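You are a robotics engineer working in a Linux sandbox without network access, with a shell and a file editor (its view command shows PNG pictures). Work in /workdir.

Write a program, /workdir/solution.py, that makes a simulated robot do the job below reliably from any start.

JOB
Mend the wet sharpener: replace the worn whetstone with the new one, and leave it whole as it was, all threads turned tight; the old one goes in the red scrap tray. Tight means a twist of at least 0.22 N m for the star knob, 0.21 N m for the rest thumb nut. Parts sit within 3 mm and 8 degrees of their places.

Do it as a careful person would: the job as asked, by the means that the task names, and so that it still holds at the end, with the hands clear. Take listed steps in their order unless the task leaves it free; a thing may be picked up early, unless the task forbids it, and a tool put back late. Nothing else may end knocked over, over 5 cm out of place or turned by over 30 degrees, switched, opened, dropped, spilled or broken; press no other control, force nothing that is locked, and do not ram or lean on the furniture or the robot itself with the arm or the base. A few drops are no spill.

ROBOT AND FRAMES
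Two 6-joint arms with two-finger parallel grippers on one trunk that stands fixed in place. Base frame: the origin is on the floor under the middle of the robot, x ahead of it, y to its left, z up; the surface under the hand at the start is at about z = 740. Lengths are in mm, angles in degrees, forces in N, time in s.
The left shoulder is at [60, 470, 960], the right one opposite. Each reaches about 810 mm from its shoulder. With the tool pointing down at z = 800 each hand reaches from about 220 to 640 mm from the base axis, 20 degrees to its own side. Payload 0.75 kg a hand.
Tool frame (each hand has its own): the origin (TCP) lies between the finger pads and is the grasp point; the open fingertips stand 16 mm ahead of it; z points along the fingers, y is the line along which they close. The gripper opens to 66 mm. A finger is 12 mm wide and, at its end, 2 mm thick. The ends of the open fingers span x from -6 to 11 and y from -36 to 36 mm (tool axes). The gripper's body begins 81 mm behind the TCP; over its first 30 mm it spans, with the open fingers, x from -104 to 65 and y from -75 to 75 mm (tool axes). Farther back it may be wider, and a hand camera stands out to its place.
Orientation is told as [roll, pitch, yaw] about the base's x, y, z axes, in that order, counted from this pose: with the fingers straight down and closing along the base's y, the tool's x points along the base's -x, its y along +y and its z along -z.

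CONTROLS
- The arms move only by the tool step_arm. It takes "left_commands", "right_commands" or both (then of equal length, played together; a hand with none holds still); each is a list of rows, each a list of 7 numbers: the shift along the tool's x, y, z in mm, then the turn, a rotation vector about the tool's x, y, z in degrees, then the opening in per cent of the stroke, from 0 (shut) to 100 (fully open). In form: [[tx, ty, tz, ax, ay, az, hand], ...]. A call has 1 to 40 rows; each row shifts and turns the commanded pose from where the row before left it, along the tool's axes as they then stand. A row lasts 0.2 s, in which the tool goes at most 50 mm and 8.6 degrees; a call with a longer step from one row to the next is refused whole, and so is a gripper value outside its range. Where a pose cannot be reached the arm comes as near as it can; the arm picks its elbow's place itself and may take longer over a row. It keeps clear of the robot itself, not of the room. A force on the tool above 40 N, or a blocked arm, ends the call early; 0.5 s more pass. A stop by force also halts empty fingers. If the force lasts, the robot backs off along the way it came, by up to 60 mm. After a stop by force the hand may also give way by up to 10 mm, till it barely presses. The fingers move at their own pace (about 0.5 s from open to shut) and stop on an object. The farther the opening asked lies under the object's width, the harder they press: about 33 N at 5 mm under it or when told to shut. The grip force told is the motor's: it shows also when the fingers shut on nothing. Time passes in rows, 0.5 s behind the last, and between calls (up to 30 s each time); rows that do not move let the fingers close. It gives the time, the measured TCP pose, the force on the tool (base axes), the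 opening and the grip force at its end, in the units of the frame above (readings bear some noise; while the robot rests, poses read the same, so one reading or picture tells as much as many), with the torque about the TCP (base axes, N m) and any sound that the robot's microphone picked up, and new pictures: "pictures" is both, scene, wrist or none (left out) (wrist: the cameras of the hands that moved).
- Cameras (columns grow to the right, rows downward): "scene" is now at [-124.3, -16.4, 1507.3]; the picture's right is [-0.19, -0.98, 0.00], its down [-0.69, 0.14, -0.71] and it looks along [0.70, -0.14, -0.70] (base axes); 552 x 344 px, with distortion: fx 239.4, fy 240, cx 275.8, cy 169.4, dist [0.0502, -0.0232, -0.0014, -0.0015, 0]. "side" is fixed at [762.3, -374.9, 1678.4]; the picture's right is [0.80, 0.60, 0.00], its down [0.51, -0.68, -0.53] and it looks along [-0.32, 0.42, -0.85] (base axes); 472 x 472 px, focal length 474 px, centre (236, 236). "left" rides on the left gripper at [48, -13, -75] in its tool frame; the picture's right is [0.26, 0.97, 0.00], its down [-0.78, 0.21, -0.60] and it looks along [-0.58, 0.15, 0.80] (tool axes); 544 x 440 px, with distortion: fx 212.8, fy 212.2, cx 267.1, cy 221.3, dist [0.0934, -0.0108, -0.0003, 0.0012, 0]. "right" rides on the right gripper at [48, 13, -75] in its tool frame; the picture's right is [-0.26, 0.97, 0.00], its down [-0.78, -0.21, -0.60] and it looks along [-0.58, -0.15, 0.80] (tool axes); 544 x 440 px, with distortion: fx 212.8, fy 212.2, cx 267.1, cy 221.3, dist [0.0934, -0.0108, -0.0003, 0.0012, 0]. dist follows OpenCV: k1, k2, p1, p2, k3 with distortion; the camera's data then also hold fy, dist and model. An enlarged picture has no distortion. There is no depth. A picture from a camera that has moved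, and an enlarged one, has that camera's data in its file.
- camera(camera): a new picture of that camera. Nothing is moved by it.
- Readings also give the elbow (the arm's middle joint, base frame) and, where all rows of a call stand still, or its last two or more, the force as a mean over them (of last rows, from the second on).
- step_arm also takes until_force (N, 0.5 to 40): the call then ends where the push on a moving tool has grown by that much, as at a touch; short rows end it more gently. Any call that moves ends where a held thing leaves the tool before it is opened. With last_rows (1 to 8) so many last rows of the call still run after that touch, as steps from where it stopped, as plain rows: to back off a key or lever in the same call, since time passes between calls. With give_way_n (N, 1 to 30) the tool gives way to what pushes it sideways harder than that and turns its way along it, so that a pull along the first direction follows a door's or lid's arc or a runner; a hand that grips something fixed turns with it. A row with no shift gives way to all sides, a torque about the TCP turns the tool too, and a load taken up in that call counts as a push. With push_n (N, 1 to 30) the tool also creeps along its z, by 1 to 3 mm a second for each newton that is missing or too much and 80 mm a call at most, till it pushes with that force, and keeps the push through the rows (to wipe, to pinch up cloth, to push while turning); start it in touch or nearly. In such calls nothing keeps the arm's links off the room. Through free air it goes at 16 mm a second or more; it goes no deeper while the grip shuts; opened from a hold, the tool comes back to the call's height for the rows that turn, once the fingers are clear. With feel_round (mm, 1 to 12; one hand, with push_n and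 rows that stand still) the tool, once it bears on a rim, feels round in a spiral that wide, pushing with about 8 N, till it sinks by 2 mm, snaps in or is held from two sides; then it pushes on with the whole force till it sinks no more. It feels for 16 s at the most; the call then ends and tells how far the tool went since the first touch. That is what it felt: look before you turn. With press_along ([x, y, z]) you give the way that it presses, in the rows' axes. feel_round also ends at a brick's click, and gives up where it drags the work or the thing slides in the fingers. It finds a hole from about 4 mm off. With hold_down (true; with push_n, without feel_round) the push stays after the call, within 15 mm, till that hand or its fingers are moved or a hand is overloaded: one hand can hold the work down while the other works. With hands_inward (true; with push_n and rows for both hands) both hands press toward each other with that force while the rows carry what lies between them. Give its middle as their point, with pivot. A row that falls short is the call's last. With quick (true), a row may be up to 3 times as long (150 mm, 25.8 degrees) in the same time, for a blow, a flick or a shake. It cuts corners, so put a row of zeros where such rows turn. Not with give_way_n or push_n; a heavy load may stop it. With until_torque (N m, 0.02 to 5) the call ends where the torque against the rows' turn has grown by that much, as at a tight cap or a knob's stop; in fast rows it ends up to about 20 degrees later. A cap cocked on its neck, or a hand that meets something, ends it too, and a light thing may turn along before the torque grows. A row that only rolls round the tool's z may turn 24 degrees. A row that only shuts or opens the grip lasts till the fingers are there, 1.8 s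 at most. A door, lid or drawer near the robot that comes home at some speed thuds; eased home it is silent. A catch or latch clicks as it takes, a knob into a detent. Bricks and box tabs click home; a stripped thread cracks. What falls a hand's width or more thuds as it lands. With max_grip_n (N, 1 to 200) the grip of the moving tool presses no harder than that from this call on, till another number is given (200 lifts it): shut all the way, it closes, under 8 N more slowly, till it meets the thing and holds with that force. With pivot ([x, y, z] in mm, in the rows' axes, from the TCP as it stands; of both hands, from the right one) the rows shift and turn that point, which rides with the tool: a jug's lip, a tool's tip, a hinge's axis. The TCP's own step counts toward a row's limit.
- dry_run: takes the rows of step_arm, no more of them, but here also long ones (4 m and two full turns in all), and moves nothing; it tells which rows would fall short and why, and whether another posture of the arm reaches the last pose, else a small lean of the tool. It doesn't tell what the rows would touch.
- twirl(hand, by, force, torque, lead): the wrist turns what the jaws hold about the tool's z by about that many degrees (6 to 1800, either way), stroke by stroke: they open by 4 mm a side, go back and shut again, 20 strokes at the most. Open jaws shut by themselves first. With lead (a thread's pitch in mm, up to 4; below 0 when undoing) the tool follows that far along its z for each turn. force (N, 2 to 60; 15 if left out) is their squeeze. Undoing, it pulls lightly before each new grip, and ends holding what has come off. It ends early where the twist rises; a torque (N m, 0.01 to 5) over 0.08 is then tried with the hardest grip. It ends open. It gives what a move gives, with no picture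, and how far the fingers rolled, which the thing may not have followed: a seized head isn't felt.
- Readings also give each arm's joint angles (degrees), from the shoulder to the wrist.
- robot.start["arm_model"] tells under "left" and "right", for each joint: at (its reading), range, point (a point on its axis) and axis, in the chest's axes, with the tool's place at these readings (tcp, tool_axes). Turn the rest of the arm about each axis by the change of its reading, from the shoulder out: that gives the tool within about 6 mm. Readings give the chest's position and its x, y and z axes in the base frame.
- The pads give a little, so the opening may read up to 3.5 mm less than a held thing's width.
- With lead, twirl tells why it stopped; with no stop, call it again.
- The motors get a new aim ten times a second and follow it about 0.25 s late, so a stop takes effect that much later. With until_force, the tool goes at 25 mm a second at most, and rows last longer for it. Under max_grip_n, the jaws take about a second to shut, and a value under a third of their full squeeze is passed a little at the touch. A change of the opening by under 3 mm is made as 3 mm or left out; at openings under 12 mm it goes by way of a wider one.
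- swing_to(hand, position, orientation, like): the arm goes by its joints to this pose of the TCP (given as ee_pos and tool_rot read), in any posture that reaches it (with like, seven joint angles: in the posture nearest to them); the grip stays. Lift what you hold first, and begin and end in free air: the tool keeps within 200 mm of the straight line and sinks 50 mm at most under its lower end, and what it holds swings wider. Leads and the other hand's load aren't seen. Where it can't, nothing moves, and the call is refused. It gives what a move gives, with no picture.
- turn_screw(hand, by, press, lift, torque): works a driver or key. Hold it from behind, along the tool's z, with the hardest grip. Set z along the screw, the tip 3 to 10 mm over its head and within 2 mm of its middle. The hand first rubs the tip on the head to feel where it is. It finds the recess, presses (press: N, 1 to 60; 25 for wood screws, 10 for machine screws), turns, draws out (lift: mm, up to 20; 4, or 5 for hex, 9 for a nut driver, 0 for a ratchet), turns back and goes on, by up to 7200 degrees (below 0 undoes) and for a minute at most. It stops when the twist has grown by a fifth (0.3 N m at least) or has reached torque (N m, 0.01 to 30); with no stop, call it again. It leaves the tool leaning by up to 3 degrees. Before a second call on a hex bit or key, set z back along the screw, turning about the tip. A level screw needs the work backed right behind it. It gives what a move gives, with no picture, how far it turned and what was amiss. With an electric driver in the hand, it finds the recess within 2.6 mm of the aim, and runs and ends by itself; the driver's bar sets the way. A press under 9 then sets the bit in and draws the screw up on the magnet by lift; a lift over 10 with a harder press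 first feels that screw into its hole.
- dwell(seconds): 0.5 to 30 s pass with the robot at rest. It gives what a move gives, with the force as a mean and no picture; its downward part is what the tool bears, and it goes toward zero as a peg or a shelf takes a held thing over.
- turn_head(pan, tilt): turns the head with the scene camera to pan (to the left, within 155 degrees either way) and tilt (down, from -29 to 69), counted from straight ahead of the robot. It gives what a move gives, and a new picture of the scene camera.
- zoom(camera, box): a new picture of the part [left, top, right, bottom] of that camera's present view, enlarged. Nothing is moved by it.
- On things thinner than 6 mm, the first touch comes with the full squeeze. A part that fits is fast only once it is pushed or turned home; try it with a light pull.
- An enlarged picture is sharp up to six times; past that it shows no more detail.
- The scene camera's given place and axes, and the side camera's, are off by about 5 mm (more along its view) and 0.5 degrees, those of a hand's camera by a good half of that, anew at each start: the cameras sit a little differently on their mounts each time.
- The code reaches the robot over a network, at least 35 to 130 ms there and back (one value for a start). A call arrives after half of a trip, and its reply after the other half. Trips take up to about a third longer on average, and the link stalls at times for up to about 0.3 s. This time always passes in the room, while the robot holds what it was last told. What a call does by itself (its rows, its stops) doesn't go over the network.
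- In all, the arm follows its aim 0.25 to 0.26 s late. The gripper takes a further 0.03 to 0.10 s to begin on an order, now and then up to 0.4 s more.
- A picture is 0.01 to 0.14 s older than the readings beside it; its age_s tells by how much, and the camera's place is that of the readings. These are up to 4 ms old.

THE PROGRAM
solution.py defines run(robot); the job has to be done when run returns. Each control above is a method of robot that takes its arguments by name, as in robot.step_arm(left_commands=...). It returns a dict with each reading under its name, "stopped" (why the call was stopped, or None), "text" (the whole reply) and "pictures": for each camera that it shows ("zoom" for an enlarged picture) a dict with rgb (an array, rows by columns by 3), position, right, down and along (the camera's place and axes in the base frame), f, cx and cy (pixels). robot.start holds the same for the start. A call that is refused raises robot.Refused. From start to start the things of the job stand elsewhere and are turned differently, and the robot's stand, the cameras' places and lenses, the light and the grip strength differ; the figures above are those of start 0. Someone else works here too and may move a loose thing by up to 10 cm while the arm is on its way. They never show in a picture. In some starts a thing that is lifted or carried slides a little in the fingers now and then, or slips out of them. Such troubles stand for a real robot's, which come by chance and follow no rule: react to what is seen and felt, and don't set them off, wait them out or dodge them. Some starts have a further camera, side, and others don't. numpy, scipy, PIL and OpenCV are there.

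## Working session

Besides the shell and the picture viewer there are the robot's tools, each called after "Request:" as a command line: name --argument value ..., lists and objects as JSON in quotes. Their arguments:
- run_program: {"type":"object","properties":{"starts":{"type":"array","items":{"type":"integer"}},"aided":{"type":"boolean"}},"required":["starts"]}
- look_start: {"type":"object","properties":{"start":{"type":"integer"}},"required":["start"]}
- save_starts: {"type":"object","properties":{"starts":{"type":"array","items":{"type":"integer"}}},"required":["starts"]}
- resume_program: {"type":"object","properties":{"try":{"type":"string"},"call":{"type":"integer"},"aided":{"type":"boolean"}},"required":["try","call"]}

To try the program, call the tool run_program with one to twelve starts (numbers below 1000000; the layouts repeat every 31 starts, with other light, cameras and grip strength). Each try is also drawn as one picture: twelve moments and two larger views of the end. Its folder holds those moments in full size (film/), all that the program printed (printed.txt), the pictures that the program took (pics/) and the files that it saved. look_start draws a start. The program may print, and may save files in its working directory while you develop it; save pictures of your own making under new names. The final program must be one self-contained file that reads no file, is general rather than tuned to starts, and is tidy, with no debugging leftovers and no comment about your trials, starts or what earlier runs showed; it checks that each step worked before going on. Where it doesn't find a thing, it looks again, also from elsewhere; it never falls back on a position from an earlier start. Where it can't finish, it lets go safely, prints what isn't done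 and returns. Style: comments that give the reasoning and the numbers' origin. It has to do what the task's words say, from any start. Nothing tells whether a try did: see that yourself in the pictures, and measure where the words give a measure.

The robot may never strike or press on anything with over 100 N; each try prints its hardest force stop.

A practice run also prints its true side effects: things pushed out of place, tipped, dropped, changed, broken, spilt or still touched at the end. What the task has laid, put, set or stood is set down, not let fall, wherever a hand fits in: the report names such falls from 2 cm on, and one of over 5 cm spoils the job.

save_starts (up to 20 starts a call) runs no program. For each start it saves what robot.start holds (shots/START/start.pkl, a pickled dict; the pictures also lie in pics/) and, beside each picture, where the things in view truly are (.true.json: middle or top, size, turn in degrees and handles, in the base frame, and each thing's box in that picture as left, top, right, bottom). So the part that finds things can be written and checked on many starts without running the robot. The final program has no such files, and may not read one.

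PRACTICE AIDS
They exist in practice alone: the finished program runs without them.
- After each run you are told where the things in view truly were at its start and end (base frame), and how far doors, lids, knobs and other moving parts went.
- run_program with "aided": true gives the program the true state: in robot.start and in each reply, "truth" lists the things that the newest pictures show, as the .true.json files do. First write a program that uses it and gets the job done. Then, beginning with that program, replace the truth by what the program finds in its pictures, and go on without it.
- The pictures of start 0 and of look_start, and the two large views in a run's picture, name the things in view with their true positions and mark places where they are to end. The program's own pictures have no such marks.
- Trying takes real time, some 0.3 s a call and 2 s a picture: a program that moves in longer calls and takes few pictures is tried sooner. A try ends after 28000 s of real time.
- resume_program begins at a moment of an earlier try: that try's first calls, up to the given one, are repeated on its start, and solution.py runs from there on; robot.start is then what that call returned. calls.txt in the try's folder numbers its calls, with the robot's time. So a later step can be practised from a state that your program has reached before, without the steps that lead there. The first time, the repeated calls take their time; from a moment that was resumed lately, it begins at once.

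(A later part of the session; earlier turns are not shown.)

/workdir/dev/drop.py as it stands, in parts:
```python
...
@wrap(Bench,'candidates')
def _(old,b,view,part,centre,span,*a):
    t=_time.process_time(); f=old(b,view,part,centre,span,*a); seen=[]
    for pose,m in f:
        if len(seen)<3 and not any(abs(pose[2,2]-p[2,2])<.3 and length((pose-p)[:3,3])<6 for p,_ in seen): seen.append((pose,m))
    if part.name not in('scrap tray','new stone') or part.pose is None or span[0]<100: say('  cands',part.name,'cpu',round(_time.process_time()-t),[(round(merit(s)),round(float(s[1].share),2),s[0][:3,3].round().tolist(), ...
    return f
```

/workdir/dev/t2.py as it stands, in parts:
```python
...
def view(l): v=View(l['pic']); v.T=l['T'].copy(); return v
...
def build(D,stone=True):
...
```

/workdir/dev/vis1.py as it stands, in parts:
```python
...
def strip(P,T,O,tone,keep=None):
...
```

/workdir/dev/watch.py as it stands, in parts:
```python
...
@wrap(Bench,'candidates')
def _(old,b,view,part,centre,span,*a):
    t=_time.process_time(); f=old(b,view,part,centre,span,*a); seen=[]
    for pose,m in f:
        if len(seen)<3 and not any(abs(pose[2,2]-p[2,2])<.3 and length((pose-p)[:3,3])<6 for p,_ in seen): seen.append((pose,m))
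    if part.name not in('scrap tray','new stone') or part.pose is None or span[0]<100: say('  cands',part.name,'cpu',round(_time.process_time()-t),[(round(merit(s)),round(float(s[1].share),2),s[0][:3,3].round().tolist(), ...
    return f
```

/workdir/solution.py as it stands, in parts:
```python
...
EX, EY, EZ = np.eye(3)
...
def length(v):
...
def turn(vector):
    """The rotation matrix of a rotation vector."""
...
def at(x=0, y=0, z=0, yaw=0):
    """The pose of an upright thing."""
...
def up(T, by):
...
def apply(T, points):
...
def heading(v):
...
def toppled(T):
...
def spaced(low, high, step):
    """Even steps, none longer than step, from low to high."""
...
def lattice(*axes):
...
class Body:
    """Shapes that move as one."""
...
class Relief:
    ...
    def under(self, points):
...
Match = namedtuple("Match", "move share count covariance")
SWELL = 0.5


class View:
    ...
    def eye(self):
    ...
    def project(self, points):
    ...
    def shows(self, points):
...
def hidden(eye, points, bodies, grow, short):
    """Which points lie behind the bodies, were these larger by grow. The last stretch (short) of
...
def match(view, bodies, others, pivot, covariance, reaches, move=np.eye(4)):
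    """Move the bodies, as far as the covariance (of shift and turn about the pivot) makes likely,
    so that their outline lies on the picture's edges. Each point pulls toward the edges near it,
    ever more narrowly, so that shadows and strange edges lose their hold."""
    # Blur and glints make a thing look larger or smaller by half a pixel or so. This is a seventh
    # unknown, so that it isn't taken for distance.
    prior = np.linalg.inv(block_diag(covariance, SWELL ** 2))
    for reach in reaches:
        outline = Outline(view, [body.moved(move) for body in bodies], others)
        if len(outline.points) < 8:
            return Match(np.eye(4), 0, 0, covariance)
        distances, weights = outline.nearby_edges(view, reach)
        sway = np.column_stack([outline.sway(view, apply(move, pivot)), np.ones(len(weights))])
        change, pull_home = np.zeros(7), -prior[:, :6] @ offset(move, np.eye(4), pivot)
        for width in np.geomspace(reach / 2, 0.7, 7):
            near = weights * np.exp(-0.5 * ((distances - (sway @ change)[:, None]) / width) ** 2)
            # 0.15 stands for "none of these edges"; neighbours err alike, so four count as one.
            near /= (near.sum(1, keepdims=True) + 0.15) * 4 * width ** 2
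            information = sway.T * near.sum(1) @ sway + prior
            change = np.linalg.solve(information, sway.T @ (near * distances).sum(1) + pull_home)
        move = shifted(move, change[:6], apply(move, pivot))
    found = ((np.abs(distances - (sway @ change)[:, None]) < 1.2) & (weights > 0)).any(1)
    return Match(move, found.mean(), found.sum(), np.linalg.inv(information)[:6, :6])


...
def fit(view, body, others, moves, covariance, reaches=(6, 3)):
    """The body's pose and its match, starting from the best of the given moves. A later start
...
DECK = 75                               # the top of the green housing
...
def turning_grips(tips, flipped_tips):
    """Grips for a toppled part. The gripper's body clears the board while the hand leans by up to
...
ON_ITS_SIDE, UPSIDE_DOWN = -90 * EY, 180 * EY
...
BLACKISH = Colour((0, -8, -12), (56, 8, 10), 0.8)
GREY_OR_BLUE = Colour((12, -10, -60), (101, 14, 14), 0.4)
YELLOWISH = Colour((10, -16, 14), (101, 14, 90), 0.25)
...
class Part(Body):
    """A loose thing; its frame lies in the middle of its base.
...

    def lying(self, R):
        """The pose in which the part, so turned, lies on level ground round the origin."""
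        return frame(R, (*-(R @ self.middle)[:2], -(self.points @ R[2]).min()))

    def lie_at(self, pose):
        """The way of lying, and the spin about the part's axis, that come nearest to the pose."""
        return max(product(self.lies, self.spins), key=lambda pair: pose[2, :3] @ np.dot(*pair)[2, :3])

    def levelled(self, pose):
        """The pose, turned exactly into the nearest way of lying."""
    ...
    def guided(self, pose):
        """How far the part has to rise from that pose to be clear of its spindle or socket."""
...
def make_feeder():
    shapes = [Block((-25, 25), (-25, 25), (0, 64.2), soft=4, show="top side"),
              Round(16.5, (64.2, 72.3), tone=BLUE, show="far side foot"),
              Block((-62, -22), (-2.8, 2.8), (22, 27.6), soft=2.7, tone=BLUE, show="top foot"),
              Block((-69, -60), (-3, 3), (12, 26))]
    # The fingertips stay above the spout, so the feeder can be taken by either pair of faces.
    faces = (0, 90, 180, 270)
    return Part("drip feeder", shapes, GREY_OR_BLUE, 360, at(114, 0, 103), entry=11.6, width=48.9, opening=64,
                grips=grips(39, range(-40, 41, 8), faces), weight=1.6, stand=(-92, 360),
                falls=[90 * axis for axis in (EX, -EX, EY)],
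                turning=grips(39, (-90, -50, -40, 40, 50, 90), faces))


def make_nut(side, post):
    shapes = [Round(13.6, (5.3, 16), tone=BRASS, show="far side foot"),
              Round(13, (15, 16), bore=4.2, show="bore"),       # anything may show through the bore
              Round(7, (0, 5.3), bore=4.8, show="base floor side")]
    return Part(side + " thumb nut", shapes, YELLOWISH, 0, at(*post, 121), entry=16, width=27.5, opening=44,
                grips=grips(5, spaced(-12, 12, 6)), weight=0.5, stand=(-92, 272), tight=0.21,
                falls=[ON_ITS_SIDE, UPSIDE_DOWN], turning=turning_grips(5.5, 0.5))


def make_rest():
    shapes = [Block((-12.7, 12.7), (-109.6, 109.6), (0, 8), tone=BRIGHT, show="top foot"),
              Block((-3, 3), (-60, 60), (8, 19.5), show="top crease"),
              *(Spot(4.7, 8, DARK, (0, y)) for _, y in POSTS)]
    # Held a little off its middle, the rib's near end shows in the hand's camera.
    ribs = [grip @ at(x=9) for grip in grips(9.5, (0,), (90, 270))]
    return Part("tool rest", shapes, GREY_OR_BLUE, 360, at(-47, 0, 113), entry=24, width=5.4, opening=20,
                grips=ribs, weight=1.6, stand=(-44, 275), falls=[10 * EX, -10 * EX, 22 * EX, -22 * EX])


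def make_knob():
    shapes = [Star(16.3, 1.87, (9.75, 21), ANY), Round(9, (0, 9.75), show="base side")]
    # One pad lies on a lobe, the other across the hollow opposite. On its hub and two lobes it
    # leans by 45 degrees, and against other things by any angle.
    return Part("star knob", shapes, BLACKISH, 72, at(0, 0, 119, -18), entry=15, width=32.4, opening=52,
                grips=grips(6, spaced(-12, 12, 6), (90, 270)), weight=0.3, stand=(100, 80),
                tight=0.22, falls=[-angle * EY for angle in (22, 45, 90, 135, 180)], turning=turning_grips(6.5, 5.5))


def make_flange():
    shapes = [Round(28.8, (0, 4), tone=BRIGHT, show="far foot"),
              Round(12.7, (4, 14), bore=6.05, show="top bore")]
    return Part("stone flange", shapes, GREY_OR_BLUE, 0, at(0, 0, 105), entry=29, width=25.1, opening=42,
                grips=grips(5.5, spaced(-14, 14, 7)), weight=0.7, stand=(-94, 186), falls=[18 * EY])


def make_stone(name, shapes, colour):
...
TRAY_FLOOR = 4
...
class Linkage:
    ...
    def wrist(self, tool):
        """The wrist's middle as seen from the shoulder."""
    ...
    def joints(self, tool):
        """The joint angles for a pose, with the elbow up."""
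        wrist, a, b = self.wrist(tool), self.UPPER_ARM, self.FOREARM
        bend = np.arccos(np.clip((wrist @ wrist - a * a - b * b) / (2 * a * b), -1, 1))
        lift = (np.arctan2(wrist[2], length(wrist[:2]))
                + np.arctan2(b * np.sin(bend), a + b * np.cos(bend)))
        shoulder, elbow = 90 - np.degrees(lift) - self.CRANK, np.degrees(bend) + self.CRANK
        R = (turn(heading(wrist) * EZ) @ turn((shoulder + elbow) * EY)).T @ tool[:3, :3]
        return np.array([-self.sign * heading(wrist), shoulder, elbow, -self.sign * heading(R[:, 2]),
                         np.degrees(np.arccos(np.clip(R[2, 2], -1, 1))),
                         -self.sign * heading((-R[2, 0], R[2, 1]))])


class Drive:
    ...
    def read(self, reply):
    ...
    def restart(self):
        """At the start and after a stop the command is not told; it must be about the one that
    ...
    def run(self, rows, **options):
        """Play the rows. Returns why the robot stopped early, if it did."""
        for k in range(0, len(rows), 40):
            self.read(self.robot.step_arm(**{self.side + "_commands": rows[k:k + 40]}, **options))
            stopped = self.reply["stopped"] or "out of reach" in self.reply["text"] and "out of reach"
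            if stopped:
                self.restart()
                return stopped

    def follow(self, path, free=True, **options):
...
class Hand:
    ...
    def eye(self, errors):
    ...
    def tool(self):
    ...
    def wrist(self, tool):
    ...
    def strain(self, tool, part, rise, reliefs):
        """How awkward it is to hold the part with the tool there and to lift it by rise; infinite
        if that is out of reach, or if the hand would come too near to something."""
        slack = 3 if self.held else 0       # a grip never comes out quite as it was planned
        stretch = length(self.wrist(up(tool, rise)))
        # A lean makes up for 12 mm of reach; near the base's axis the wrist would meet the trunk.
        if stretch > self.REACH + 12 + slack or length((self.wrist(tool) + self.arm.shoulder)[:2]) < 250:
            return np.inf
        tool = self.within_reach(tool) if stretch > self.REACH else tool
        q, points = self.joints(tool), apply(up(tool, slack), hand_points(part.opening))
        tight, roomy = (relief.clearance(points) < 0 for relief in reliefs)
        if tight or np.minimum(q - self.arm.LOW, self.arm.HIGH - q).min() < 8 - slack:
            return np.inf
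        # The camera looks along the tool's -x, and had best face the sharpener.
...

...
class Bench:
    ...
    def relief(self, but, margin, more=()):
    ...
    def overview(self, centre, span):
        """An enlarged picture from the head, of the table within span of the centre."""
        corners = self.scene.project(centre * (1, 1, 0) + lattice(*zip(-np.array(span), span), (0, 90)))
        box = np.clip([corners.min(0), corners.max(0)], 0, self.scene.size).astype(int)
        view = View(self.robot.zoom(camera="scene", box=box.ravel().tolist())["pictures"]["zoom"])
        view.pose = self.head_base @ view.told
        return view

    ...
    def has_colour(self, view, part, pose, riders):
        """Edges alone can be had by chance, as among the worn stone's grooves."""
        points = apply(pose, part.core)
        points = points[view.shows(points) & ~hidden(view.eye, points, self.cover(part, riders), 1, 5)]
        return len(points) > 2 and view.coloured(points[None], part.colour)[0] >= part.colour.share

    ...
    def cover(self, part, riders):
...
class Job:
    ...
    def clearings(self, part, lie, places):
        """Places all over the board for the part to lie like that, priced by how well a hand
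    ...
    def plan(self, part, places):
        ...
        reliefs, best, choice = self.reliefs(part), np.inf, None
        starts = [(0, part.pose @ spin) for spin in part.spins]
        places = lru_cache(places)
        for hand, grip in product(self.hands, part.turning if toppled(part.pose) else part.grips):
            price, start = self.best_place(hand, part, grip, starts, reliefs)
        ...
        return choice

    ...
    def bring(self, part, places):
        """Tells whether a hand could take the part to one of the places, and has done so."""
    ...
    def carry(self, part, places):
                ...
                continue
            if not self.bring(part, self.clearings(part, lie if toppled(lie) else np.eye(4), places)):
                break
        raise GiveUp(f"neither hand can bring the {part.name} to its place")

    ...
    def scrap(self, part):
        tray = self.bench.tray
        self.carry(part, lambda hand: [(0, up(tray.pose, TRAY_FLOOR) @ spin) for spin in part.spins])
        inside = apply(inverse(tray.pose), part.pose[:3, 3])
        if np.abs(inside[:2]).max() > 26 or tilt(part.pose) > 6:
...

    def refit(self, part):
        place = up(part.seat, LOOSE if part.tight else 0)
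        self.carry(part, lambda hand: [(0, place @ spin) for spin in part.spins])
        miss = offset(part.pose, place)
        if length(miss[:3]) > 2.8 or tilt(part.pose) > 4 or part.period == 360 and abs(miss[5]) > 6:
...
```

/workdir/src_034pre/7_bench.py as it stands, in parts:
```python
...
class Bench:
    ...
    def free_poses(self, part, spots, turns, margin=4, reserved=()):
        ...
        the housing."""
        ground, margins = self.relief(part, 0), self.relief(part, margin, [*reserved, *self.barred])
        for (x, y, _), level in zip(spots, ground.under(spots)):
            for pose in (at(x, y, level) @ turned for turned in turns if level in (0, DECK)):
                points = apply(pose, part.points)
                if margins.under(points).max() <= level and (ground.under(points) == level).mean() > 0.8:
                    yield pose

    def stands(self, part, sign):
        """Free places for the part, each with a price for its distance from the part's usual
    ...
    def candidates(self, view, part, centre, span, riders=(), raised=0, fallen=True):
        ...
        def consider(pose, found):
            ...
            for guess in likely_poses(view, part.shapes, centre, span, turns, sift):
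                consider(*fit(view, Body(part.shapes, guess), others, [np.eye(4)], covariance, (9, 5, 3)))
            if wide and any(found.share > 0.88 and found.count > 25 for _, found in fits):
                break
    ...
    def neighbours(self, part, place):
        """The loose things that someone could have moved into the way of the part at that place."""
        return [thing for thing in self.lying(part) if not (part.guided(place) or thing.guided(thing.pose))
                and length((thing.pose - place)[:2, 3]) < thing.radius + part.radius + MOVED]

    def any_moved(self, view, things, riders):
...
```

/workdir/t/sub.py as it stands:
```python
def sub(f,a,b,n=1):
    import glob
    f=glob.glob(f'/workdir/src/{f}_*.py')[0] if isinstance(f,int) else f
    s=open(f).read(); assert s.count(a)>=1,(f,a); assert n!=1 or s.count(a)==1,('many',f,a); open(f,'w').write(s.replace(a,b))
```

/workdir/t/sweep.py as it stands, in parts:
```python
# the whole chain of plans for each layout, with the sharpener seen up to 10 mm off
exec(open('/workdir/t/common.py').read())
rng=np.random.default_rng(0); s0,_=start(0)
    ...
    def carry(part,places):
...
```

```bash
cd /workdir && cat > /tmp/tidy1.py <<'EOF'
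import sys; sys.path.insert(0,'/workdir/t')
from sub import sub
sub(4,'''        return max(product(self.lies, self.spins), key=lambda pair: pose[2, :3] @ np.dot(*pair)[2, :3])
''','''        return max(product(self.lies, self.spins),
                   key=lambda pair: pose[2, :3] @ np.dot(*pair)[2, :3])
''')
sub(4,'''    return Part("drip feeder", shapes, GREY_OR_BLUE, 360, at(114, 0, 103), entry=11.6, width=48.9, opening=64,
                grips=grips(39, range(-40, 41, 8), faces), weight=1.6, stand=(-92, 360),
                falls=[90 * axis for axis in (EX, -EX, EY)],
''','''    return Part("drip feeder", shapes, GREY_OR_BLUE, 360, at(114, 0, 103), entry=11.6,
                grips=grips(39, range(-40, 41, 8), faces), width=48.9, opening=64, weight=1.6,
                stand=(-92, 360), falls=[90 * axis for axis in (EX, -EX, EY)],
''')
sub(4,'''    return Part(side + " thumb nut", shapes, YELLOWISH, 0, at(*post, 121), entry=16, width=27.5, opening=44,
                grips=grips(5, spaced(-12, 12, 6)), weight=0.5, stand=(-92, 272), tight=0.21,
                falls=[ON_ITS_SIDE, UPSIDE_DOWN], turning=turning_grips(5.5, 0.5))
''','''    return Part(side + " thumb nut", shapes, YELLOWISH, 0, at(*post, 121), entry=16,
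                grips=grips(5, spaced(-12, 12, 6)), width=27.5, opening=44, weight=0.5,
                stand=(-92, 272), tight=0.21, falls=[ON_ITS_SIDE, UPSIDE_DOWN],
                turning=turning_grips(5.5, 0.5))
''')
sub(4,'''    return Part("tool rest", shapes, GREY_OR_BLUE, 360, at(-47, 0, 113), entry=24, width=5.4, opening=20,
                grips=ribs, weight=1.6, stand=(-44, 275), 
''','''    return Part("tool rest", shapes, GREY_OR_BLUE, 360, at(-47, 0, 113), entry=24,
                grips=ribs, width=5.4, opening=20, weight=1.6, stand=(-44, 275),
''')
sub(4,'''    return Part("star knob", shapes, BLACKISH, 72, at(0, 0, 119, -18), entry=15, width=32.4, opening=52,
                grips=grips(6, spaced(-12, 12, 6), (90, 270)), weight=0.3, stand=(100, 80),
                tight=0.22, falls=[-angle * EY for angle in (22, 45, 90, 135, 180)], turning=turning_grips(6.5, 5.5))
''','''    return Part("star knob", shapes, BLACKISH, 72, at(0, 0, 119, -18), entry=15,
                grips=grips(6, spaced(-12, 12, 6), (90, 270)), width=32.4, opening=52, weight=0.3,
                stand=(100, 80), tight=0.22, turning=turning_grips(6.5, 5.5),
                falls=[-angle * EY for angle in (22, 45, 90, 135, 180)])
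''')
sub(4,'''    return Part("stone flange", shapes, GREY_OR_BLUE, 0, at(0, 0, 105), entry=29, width=25.1, opening=42,
                grips=grips(5.5, spaced(-14, 14, 7)), weight=0.7, stand=(-94, 186), falls=[18 * EY])
''','''    return Part("stone flange", shapes, GREY_OR_BLUE, 0, at(0, 0, 105), entry=29,
                grips=grips(5.5, spaced(-14, 14, 7)), width=25.1, opening=42, weight=0.7,
                stand=(-94, 186), falls=[18 * EY])
''')
sub(5,'''        return np.array([-self.sign * heading(wrist), shoulder, elbow, -self.sign * heading(R[:, 2]),
                         np.degrees(np.arccos(np.clip(R[2, 2], -1, 1))),
                         -self.sign * heading((-R[2, 0], R[2, 1]))])
''','''        return np.array([-self.sign * heading(wrist), shoulder, elbow,
                         -self.sign * heading(R[:, 2]), np.degrees(np.arccos(np.clip(R[2, 2], -1, 1))),
                         -self.sign * heading((-R[2, 0], R[2, 1]))])
''')
sub(5,'''        R = (turn(heading(wrist) * EZ) @ turn((shoulder + elbow) * EY)).T @ tool[:3, :3]
        return np.array([-self.sign * heading(wrist), shoulder, elbow,
                         -self.sign * heading(R[:, 2]), np.degrees(np.arccos(np.clip(R[2, 2], -1, 1))),
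                         -self.sign * heading((-R[2, 0], R[2, 1]))])
''','''        R = (turn(heading(wrist) * EZ) @ turn((shoulder + elbow) * EY)).T @ tool[:3, :3]
        swing, forearm, roll = (-self.sign * heading(v) for v in (wrist, R[:, 2], R[2] * (-1, 1, 1)))
        return np.array([swing, shoulder, elbow, forearm,
                         np.degrees(np.arccos(np.clip(R[2, 2], -1, 1))), roll])
''')
sub(5,'''        swing, forearm, roll = (-self.sign * heading(v) for v in (wrist, R[:, 2], R[2] * (-1, 1, 1)))
        return np.array([swing, shoulder, elbow, forearm,
                         np.degrees(np.arccos(np.clip(R[2, 2], -1, 1))), roll])
''','''        swing, forearm, roll = (-self.sign * heading(v)
                                for v in (wrist, R[:, 2], (-R[2, 0], R[2, 1])))
        flexion = np.degrees(np.arccos(np.clip(R[2, 2], -1, 1)))
        return np.array([swing, shoulder, elbow, forearm, flexion, roll])
''')
sub(5,'''            stopped = self.reply["stopped"] or "out of reach" in self.reply["text"] and "out of reach"
            if stopped:
                self.restart()
                return stopped
''','''            if self.reply["stopped"] or "out of reach" in self.reply["text"]:
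                self.restart()
                return self.reply["stopped"] or "out of reach"
''')
sub(6,'''        stretch = length(self.wrist(up(tool, rise)))
        # A lean makes up for 12 mm of reach; near the base's axis the wrist would meet the trunk.
        if stretch > self.REACH + 12 + slack or length((self.wrist(tool) + self.arm.shoulder)[:2]) < 250:
''','''        stretch = length(self.wrist(up(tool, rise)))
        radius = length((self.wrist(tool) + self.arm.shoulder)[:2])
        # A lean makes up for 12 mm of reach; near the base's axis the wrist would meet the trunk.
        if stretch > self.REACH + 12 + slack or radius < 250:
''')
sub(7,'''        ground, margins = self.relief(part, 0), self.relief(part, margin, [*reserved, *self.barred])
        for (x, y, _), level in zip(spots, ground.under(spots)):
            for pose in (at(x, y, level) @ turned for turned in turns if level in (0, DECK)):
                points = apply(pose, part.points)
                if margins.under(points).max() <= level and (ground.under(points) == level).mean() > 0.8:
                    yield pose
''','''        ground, margins = self.relief(part, 0), self.relief(part, margin, [*reserved, *self.barred])
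        for (x, y, _), level in zip(spots, ground.under(spots)):
            for pose in (at(x, y, level) @ turned for turned in turns if level in (0, DECK)):
                points = apply(pose, part.points)
                clear = margins.under(points).max() <= level
                if clear and (ground.under(points) == level).mean() > 0.8:
                    yield pose
''')
sub(7,'''        corners = self.scene.project(centre * (1, 1, 0) + lattice(*zip(-np.array(span), span), (0, 90)))
        box = np.clip([corners.min(0), corners.max(0)], 0, self.scene.size).astype(int)
''','''        corners = centre * (1, 1, 0) + lattice(*((-half, half) for half in span), (0, 90))
        pixels = self.scene.project(corners)
        box = np.clip([pixels.min(0), pixels.max(0)], 0, self.scene.size).astype(int)
''')
sub(7,'''        points = apply(pose, part.core)
        points = points[view.shows(points) & ~hidden(view.eye, points, self.cover(part, riders), 1, 5)]
''','''        points, others = apply(pose, part.core), self.cover(part, riders)
        points = points[view.shows(points) & ~hidden(view.eye, points, others, 1, 5)]
''')
sub(7,'''                consider(*fit(view, Body(part.shapes, guess), others, [np.eye(4)], covariance, (9, 5, 3)))
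''','''                body = Body(part.shapes, guess)
                consider(*fit(view, body, others, [np.eye(4)], covariance, (9, 5, 3)))
''')
sub(7,'''        return [thing for thing in self.lying(part) if not (part.guided(place) or thing.guided(thing.pose))
''','''        return [thing for thing in self.lying(part)
                if not (part.guided(place) or thing.guided(thing.pose))
''')
sub(8,'''            if not self.bring(part, self.clearings(part, lie if toppled(lie) else np.eye(4), places)):
                break
''','''            lie = lie if toppled(lie) else np.eye(4)
            if not self.bring(part, self.clearings(part, lie, places)):
                break
''')
sub(8,'''        tray = self.bench.tray
        self.carry(part, lambda hand: [(0, up(tray.pose, TRAY_FLOOR) @ spin) for spin in part.spins])
''','''        tray = self.bench.tray
        self.carry(part, lambda hand: part.alike(up(tray.pose, TRAY_FLOOR)))
''')
sub(8,'''        self.carry(part, lambda hand: [(0, place @ spin) for spin in part.spins])
''','''        self.carry(part, lambda hand: part.alike(place))
''')
sub(8,'''        starts = [(0, part.pose @ spin) for spin in part.spins]
        places = lru_cache(places)
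''','''        starts, places = part.alike(part.pose), lru_cache(places)
''')
sub(4,'''    def lying(self, R):
''','''    def alike(self, pose):
        """The poses in which the part looks as in this one, all at no price."""
        return [(0, pose @ spin) for spin in self.spins]

    def lying(self, R):
''')
sub(3,'''SWELL = 0.5

''','''
''')
sub(3,'''    prior = np.linalg.inv(block_diag(covariance, SWELL ** 2))''','''    prior = np.linalg.inv(block_diag(covariance, 0.5 ** 2))''')
EOF
python3 /tmp/tidy1.py
cat > build.sh <<'EOF'
#!/bin/bash
# ./build.sh [dev files] : final program, plus optional debug hooks
first=1
for f in src/[1-8]_*.py "$@"; do
  [ $first = 1 ] || printf '\n\n'
  first=0
  cat "$f"
done > solution.py
EOF
sed -i 's/def _(old,b,view,part,centre,span,\*a):/def _(old,b,view,part,centre,span,*a,**k):/; s/f=old(b,view,part,centre,span,\*a)/f=old(b,view,part,centre,span,*a,**k)/' dev/watch.py
grep -n "candidates" dev/*.py t/common.py; grep -rn SWELL t dev src | head
./build.sh; awk 'length > 100 {print FILENAME": "FNR": "length}' solution.py; python3 -m pyflakes solution.py 2>&1 | head; python3 -c "import solution"; head -30 t/common.py; cat t/sweep.py
```

```text
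dev/drop.py:26:@wrap(Bench,'candidates')
dev/watch.py:7:@wrap(Bench,'candidates')
python3.13: No module named pyflakes
import sys,pickle,json,time,glob,os
sys.dont_write_bytecode=True
exec(''.join(open(f).read() for f in sorted(glob.glob('/workdir/'+os.environ.get('SRC','src')+'/[1-8]_*.py'))))
from PIL import Image,ImageDraw
np.set_printoptions(precision=2,suppress=True,linewidth=200)
def draw(rgb,view,bodies,others=(),zoom=2,col=(255,0,255),im=None):
    if im is None: im=cv2.resize(rgb,None,fx=zoom,fy=zoom,interpolation=cv2.INTER_CUBIC)
    o=Outline(view,bodies,list(others),spacing=3)
    for u,t in zip(o.pixels,o.tones):
        q=np.round((u+.5)*zoom-.5).astype(int); im[max(q[1],0):q[1]+max(1,int(zoom)//2+1),max(q[0],0):q[0]+max(1,int(zoom)//2+1)]=col if t.any() else (0,255,255)
    return im
def sheet(ims,cols,out='/workdir/v/a.png',labels=None):
    w=max(i.shape[1] for i in ims);h=max(i.shape[0] for i in ims); W=Image.new('RGB',(w*cols,h*((len(ims)+cols-1)//cols)))
    for k,i in enumerate(ims):
        i=Image.fromarray(i)
        if labels: ImageDraw.Draw(i).text((4,4),str(labels[k]),fill=(255,255,0))
        W.paste(i,(k%cols*w,k//cols*h))
    W.save(out)
def start(n):
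    s=pickle.load(open(f'/workdir/shots/{n}/start.pkl','rb')); T=json.load(open(f'/workdir/shots/{n}/pics/000_side.true.json'))['things']
    c=[t for t in T if t['name']=='stone flange'][0]['centre']; return s,np.array([c[0],c[1],752.])
class Fake:
    Refused=KeyError
    def __init__(s,start): s.start=start
def load(run):
    L=pickle.load(open(f'/workdir/runs/{run}/log.pkl','rb'))
    if run=='030_start37': L=[e for e in L if e['call']<787]
    for e in L: e['pic']['rgb']=cv2.imdecode(e['pic']['rgb'],1)
    return L
def scene_of(e):
# the whole chain of plans for each layout, with the sharpener seen up to 10 mm off
exec(open('/workdir/t/common.py').read())
rng=np.random.default_rng(0); s0,_=start(0)
def chain(o):
    job=Job(Fake(s0)); job.hand=job.hands[1]; b=job.bench; b.robot_base=frame(place=-o); b.new.pose=at(85,275,12); b.tray.pose=at(70,-275); b.fixtures.append(Body([BATTENS],at(85,275))); out=[]
    def carry(part,places):
        c=job.plan(part,places)
        if c is None: out.append(f'({part.name}: relay)'); return False
        h,g=c; job.hand=h; g=g@at(*rng.normal(0,.7,3)); h.held=part; h.inhand=inverse(g); pr,place=job.best_place(h,part,g,places(h),job.reliefs(part)); h.held=None
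        if place is None: out.append(f'{part.name}: NOPLACE'); return False
        s=max(length(h.wrist(up(part.pose@g,part.guided(part.pose)+6))),length(h.wrist(up(place@g,part.guided(place)+6))))
        if s>594 or pr>8: out.append(f"{part.name} {h.drive.side[0]} s{s:.0f} ${pr:.0f}")
        part.pose=at(*rng.normal(0,1,2))@place; part.untouched=False; return True
    def both(p,pl):
        if not carry(p,pl) and not (carry(p,job.clearings(p,np.eye(4),pl)) and not out.append(p.pose[:3,3].round()) and carry(p,pl)): out.append('FAIL '+p.name)
    for p in b.in_the_way:
        if p.tight: p.pose=up(p.seat,LOOSE)
        both(p,job.stands(p))
    both(b.worn,lambda h:[(0,up(b.tray.pose,4)@s) for s in b.worn.spins])
    for p in [b.new,*b.in_the_way[::-1]]:
        both(p,lambda h:[(0,up(p.seat,LOOSE if p.tight else 0)@s) for s in p.spins]); p.pose=p.seat
    return out
for xy in eval(sys.argv[1]):
    for d in eval(sys.argv[2]):
        print(xy,d,chain(np.array([*xy,752.])+d),flush=True)
```

```bash
cd /workdir && python3 - <<'EOF'
import glob
for f in glob.glob('src/*.py'):
    s=open(f).read().strip('\n')+'\n'; open(f,'w').write(s)
EOF
sed -i 's/^def _(old,b,view,part,centre,span,\*a):/def _(old,b,view,part,centre,span,*a,**k):/; s/old(b,view,part,centre,span,\*a)/old(b,view,part,centre,span,*a,**k)/' dev/drop.py
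./build.sh; grep -n -B3 "^# -----" solution.py | head -50; export OMP_NUM_THREADS=1; (time python3 t/sweep.py "[(415,50),(465,-150)]" "[(0,0,0)]") 2>&1 | tail -8 & (time python3 t/loc.py "" 032_start7{0,1,2} 2>&1 | tail -30); wait; ls runs | tail -30
```

```text
31-    """The job cannot be carried on."""
32-
33-
34:# ------------------------------------------------------------------------------------- geometry
--
142-    return state + gain @ residual, covariance - gain @ slope @ covariance
143-
144-
145:# --------------------------------------------------------------------------------------- shapes
--
390-        return (points[:, 2] - self.under(points)).min()
391-
392-
393:# --------------------------------------------------------------------------------------- vision
--
614-    return [pose for _, pose in sorted(found, key=first)[:15]]
615-
616-
617:# ---------------------------------------------------------------------------------------- model
--
851-    return Part("scrap tray", shapes, REDDISH, 90)
852-
853-
854:# ----------------------------------------------------------------------------------------- arms
--
1293-        self.drive.set_jaws(part.opening)
1294-
1295-
1296:# ------------------------------------------------------------------------------------ the bench
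--
1552-        self.fixtures.append(Body([BATTENS], at(*self.new.pose[:2, 3])))
1553-
1554-
1555:# -------------------------------------------------------------------------------------- the job
(415, 50) (0, 0, 0) []
(465, -150) (0, 0, 0) ['right thumb nut r s453 $11', '(new stone: relay)', 'new stone l s507 $8', array([-68., 240.,   0.])]

real	0m11.938s
user	0m11.505s
sys	0m0.199s
    032_start70 23 drip feeder True [(np.float64(1.0), 101)] [ 0.   0.1 -2.4]
    032_start70 25 drip feeder True [(np.float64(1.0), 102)] [ 0.   0.  -2.3]
    032_start70 27 drip feeder True [(np.float64(1.0), 105)] [-0.   0.  -2.3]
drip feeder seat     n   8 fail 0 mean [-0.62  0.03  0.93] sd [0.73 0.07 0.67] max [1.6 0.1 1.8] share min 0.93 med 0.97 tilt 0.0
drip feeder stand    n  10 fail 0 mean [-0.72 -0.37  0.03] sd [0.36 0.47 0.36] max [1.3 1.  0.9] share min 0.89 med 0.96 tilt 0.0
star knob seat       n  12 fail 0 mean [ 0.07 -0.05  0.61] sd [0.05 0.13 0.55] max [0.1 0.3 1.3] share min 0.86 med 0.94 tilt 0.0
star knob stand      n   1 fail 0 mean [ 0.98  0.4  -0.58] sd [0. 0. 0.] max [1.  0.4 0.6] share min 0.91 med 0.91 tilt 0.0
stone flange seat    n   2 fail 0 mean [-0.65 -0.22  0.7 ] sd [0.08 0.04 0.19] max [0.7 0.3 0.9] share min 0.90 med 0.90 tilt 0.0
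stone flange stand   n   1 fail 0 mean [-0.84  0.11  0.92] sd [0. 0. 0.] max [0.8 0.1 0.9] share min 0.89 med 0.89 tilt 0.0
thumb nut seat       n  24 fail 0 mean [-0.05 -0.02 -0.05] sd [0.21 0.27 0.63] max [0.4 0.6 1.2] share min 0.72 med 0.86 tilt 0.0
thumb nut stand      n   9 fail 0 mean [ 0.2  -0.03 -0.12] sd [0.44 0.39 0.2 ] max [0.9 0.8 0.4] share min 0.76 med 0.87 tilt 0.0
tool rest seat       n   6 fail 0 mean [-0.06  0.09 -0.48] sd [0.06 0.1  0.44] max [0.1 0.3 1.1] share min 0.85 med 0.92 tilt 0.0
tool rest stand      n   3 fail 0 mean [ 0.06  0.15 -1.01] sd [0.34 0.46 0.32] max [0.5 0.7 1.3] share min 0.91 med 0.91 tilt 0.0
031_start59
031_start60
031_start61
031_start62
031_start63
031_start64
032_start65
032_start66
032_start67
032_start68
032_start69
032_start70
032_start71
032_start72
032_start73
032_start74
032_start75
032_start76
033_start77
033_start78
033_start79
033_start80
033_start81
033_start82
033_start83
033_start84
033_start85
033_start86
033_start87
033_start88
real	0m28.880s
user	0m28.493s
sys	0m0.360s
```

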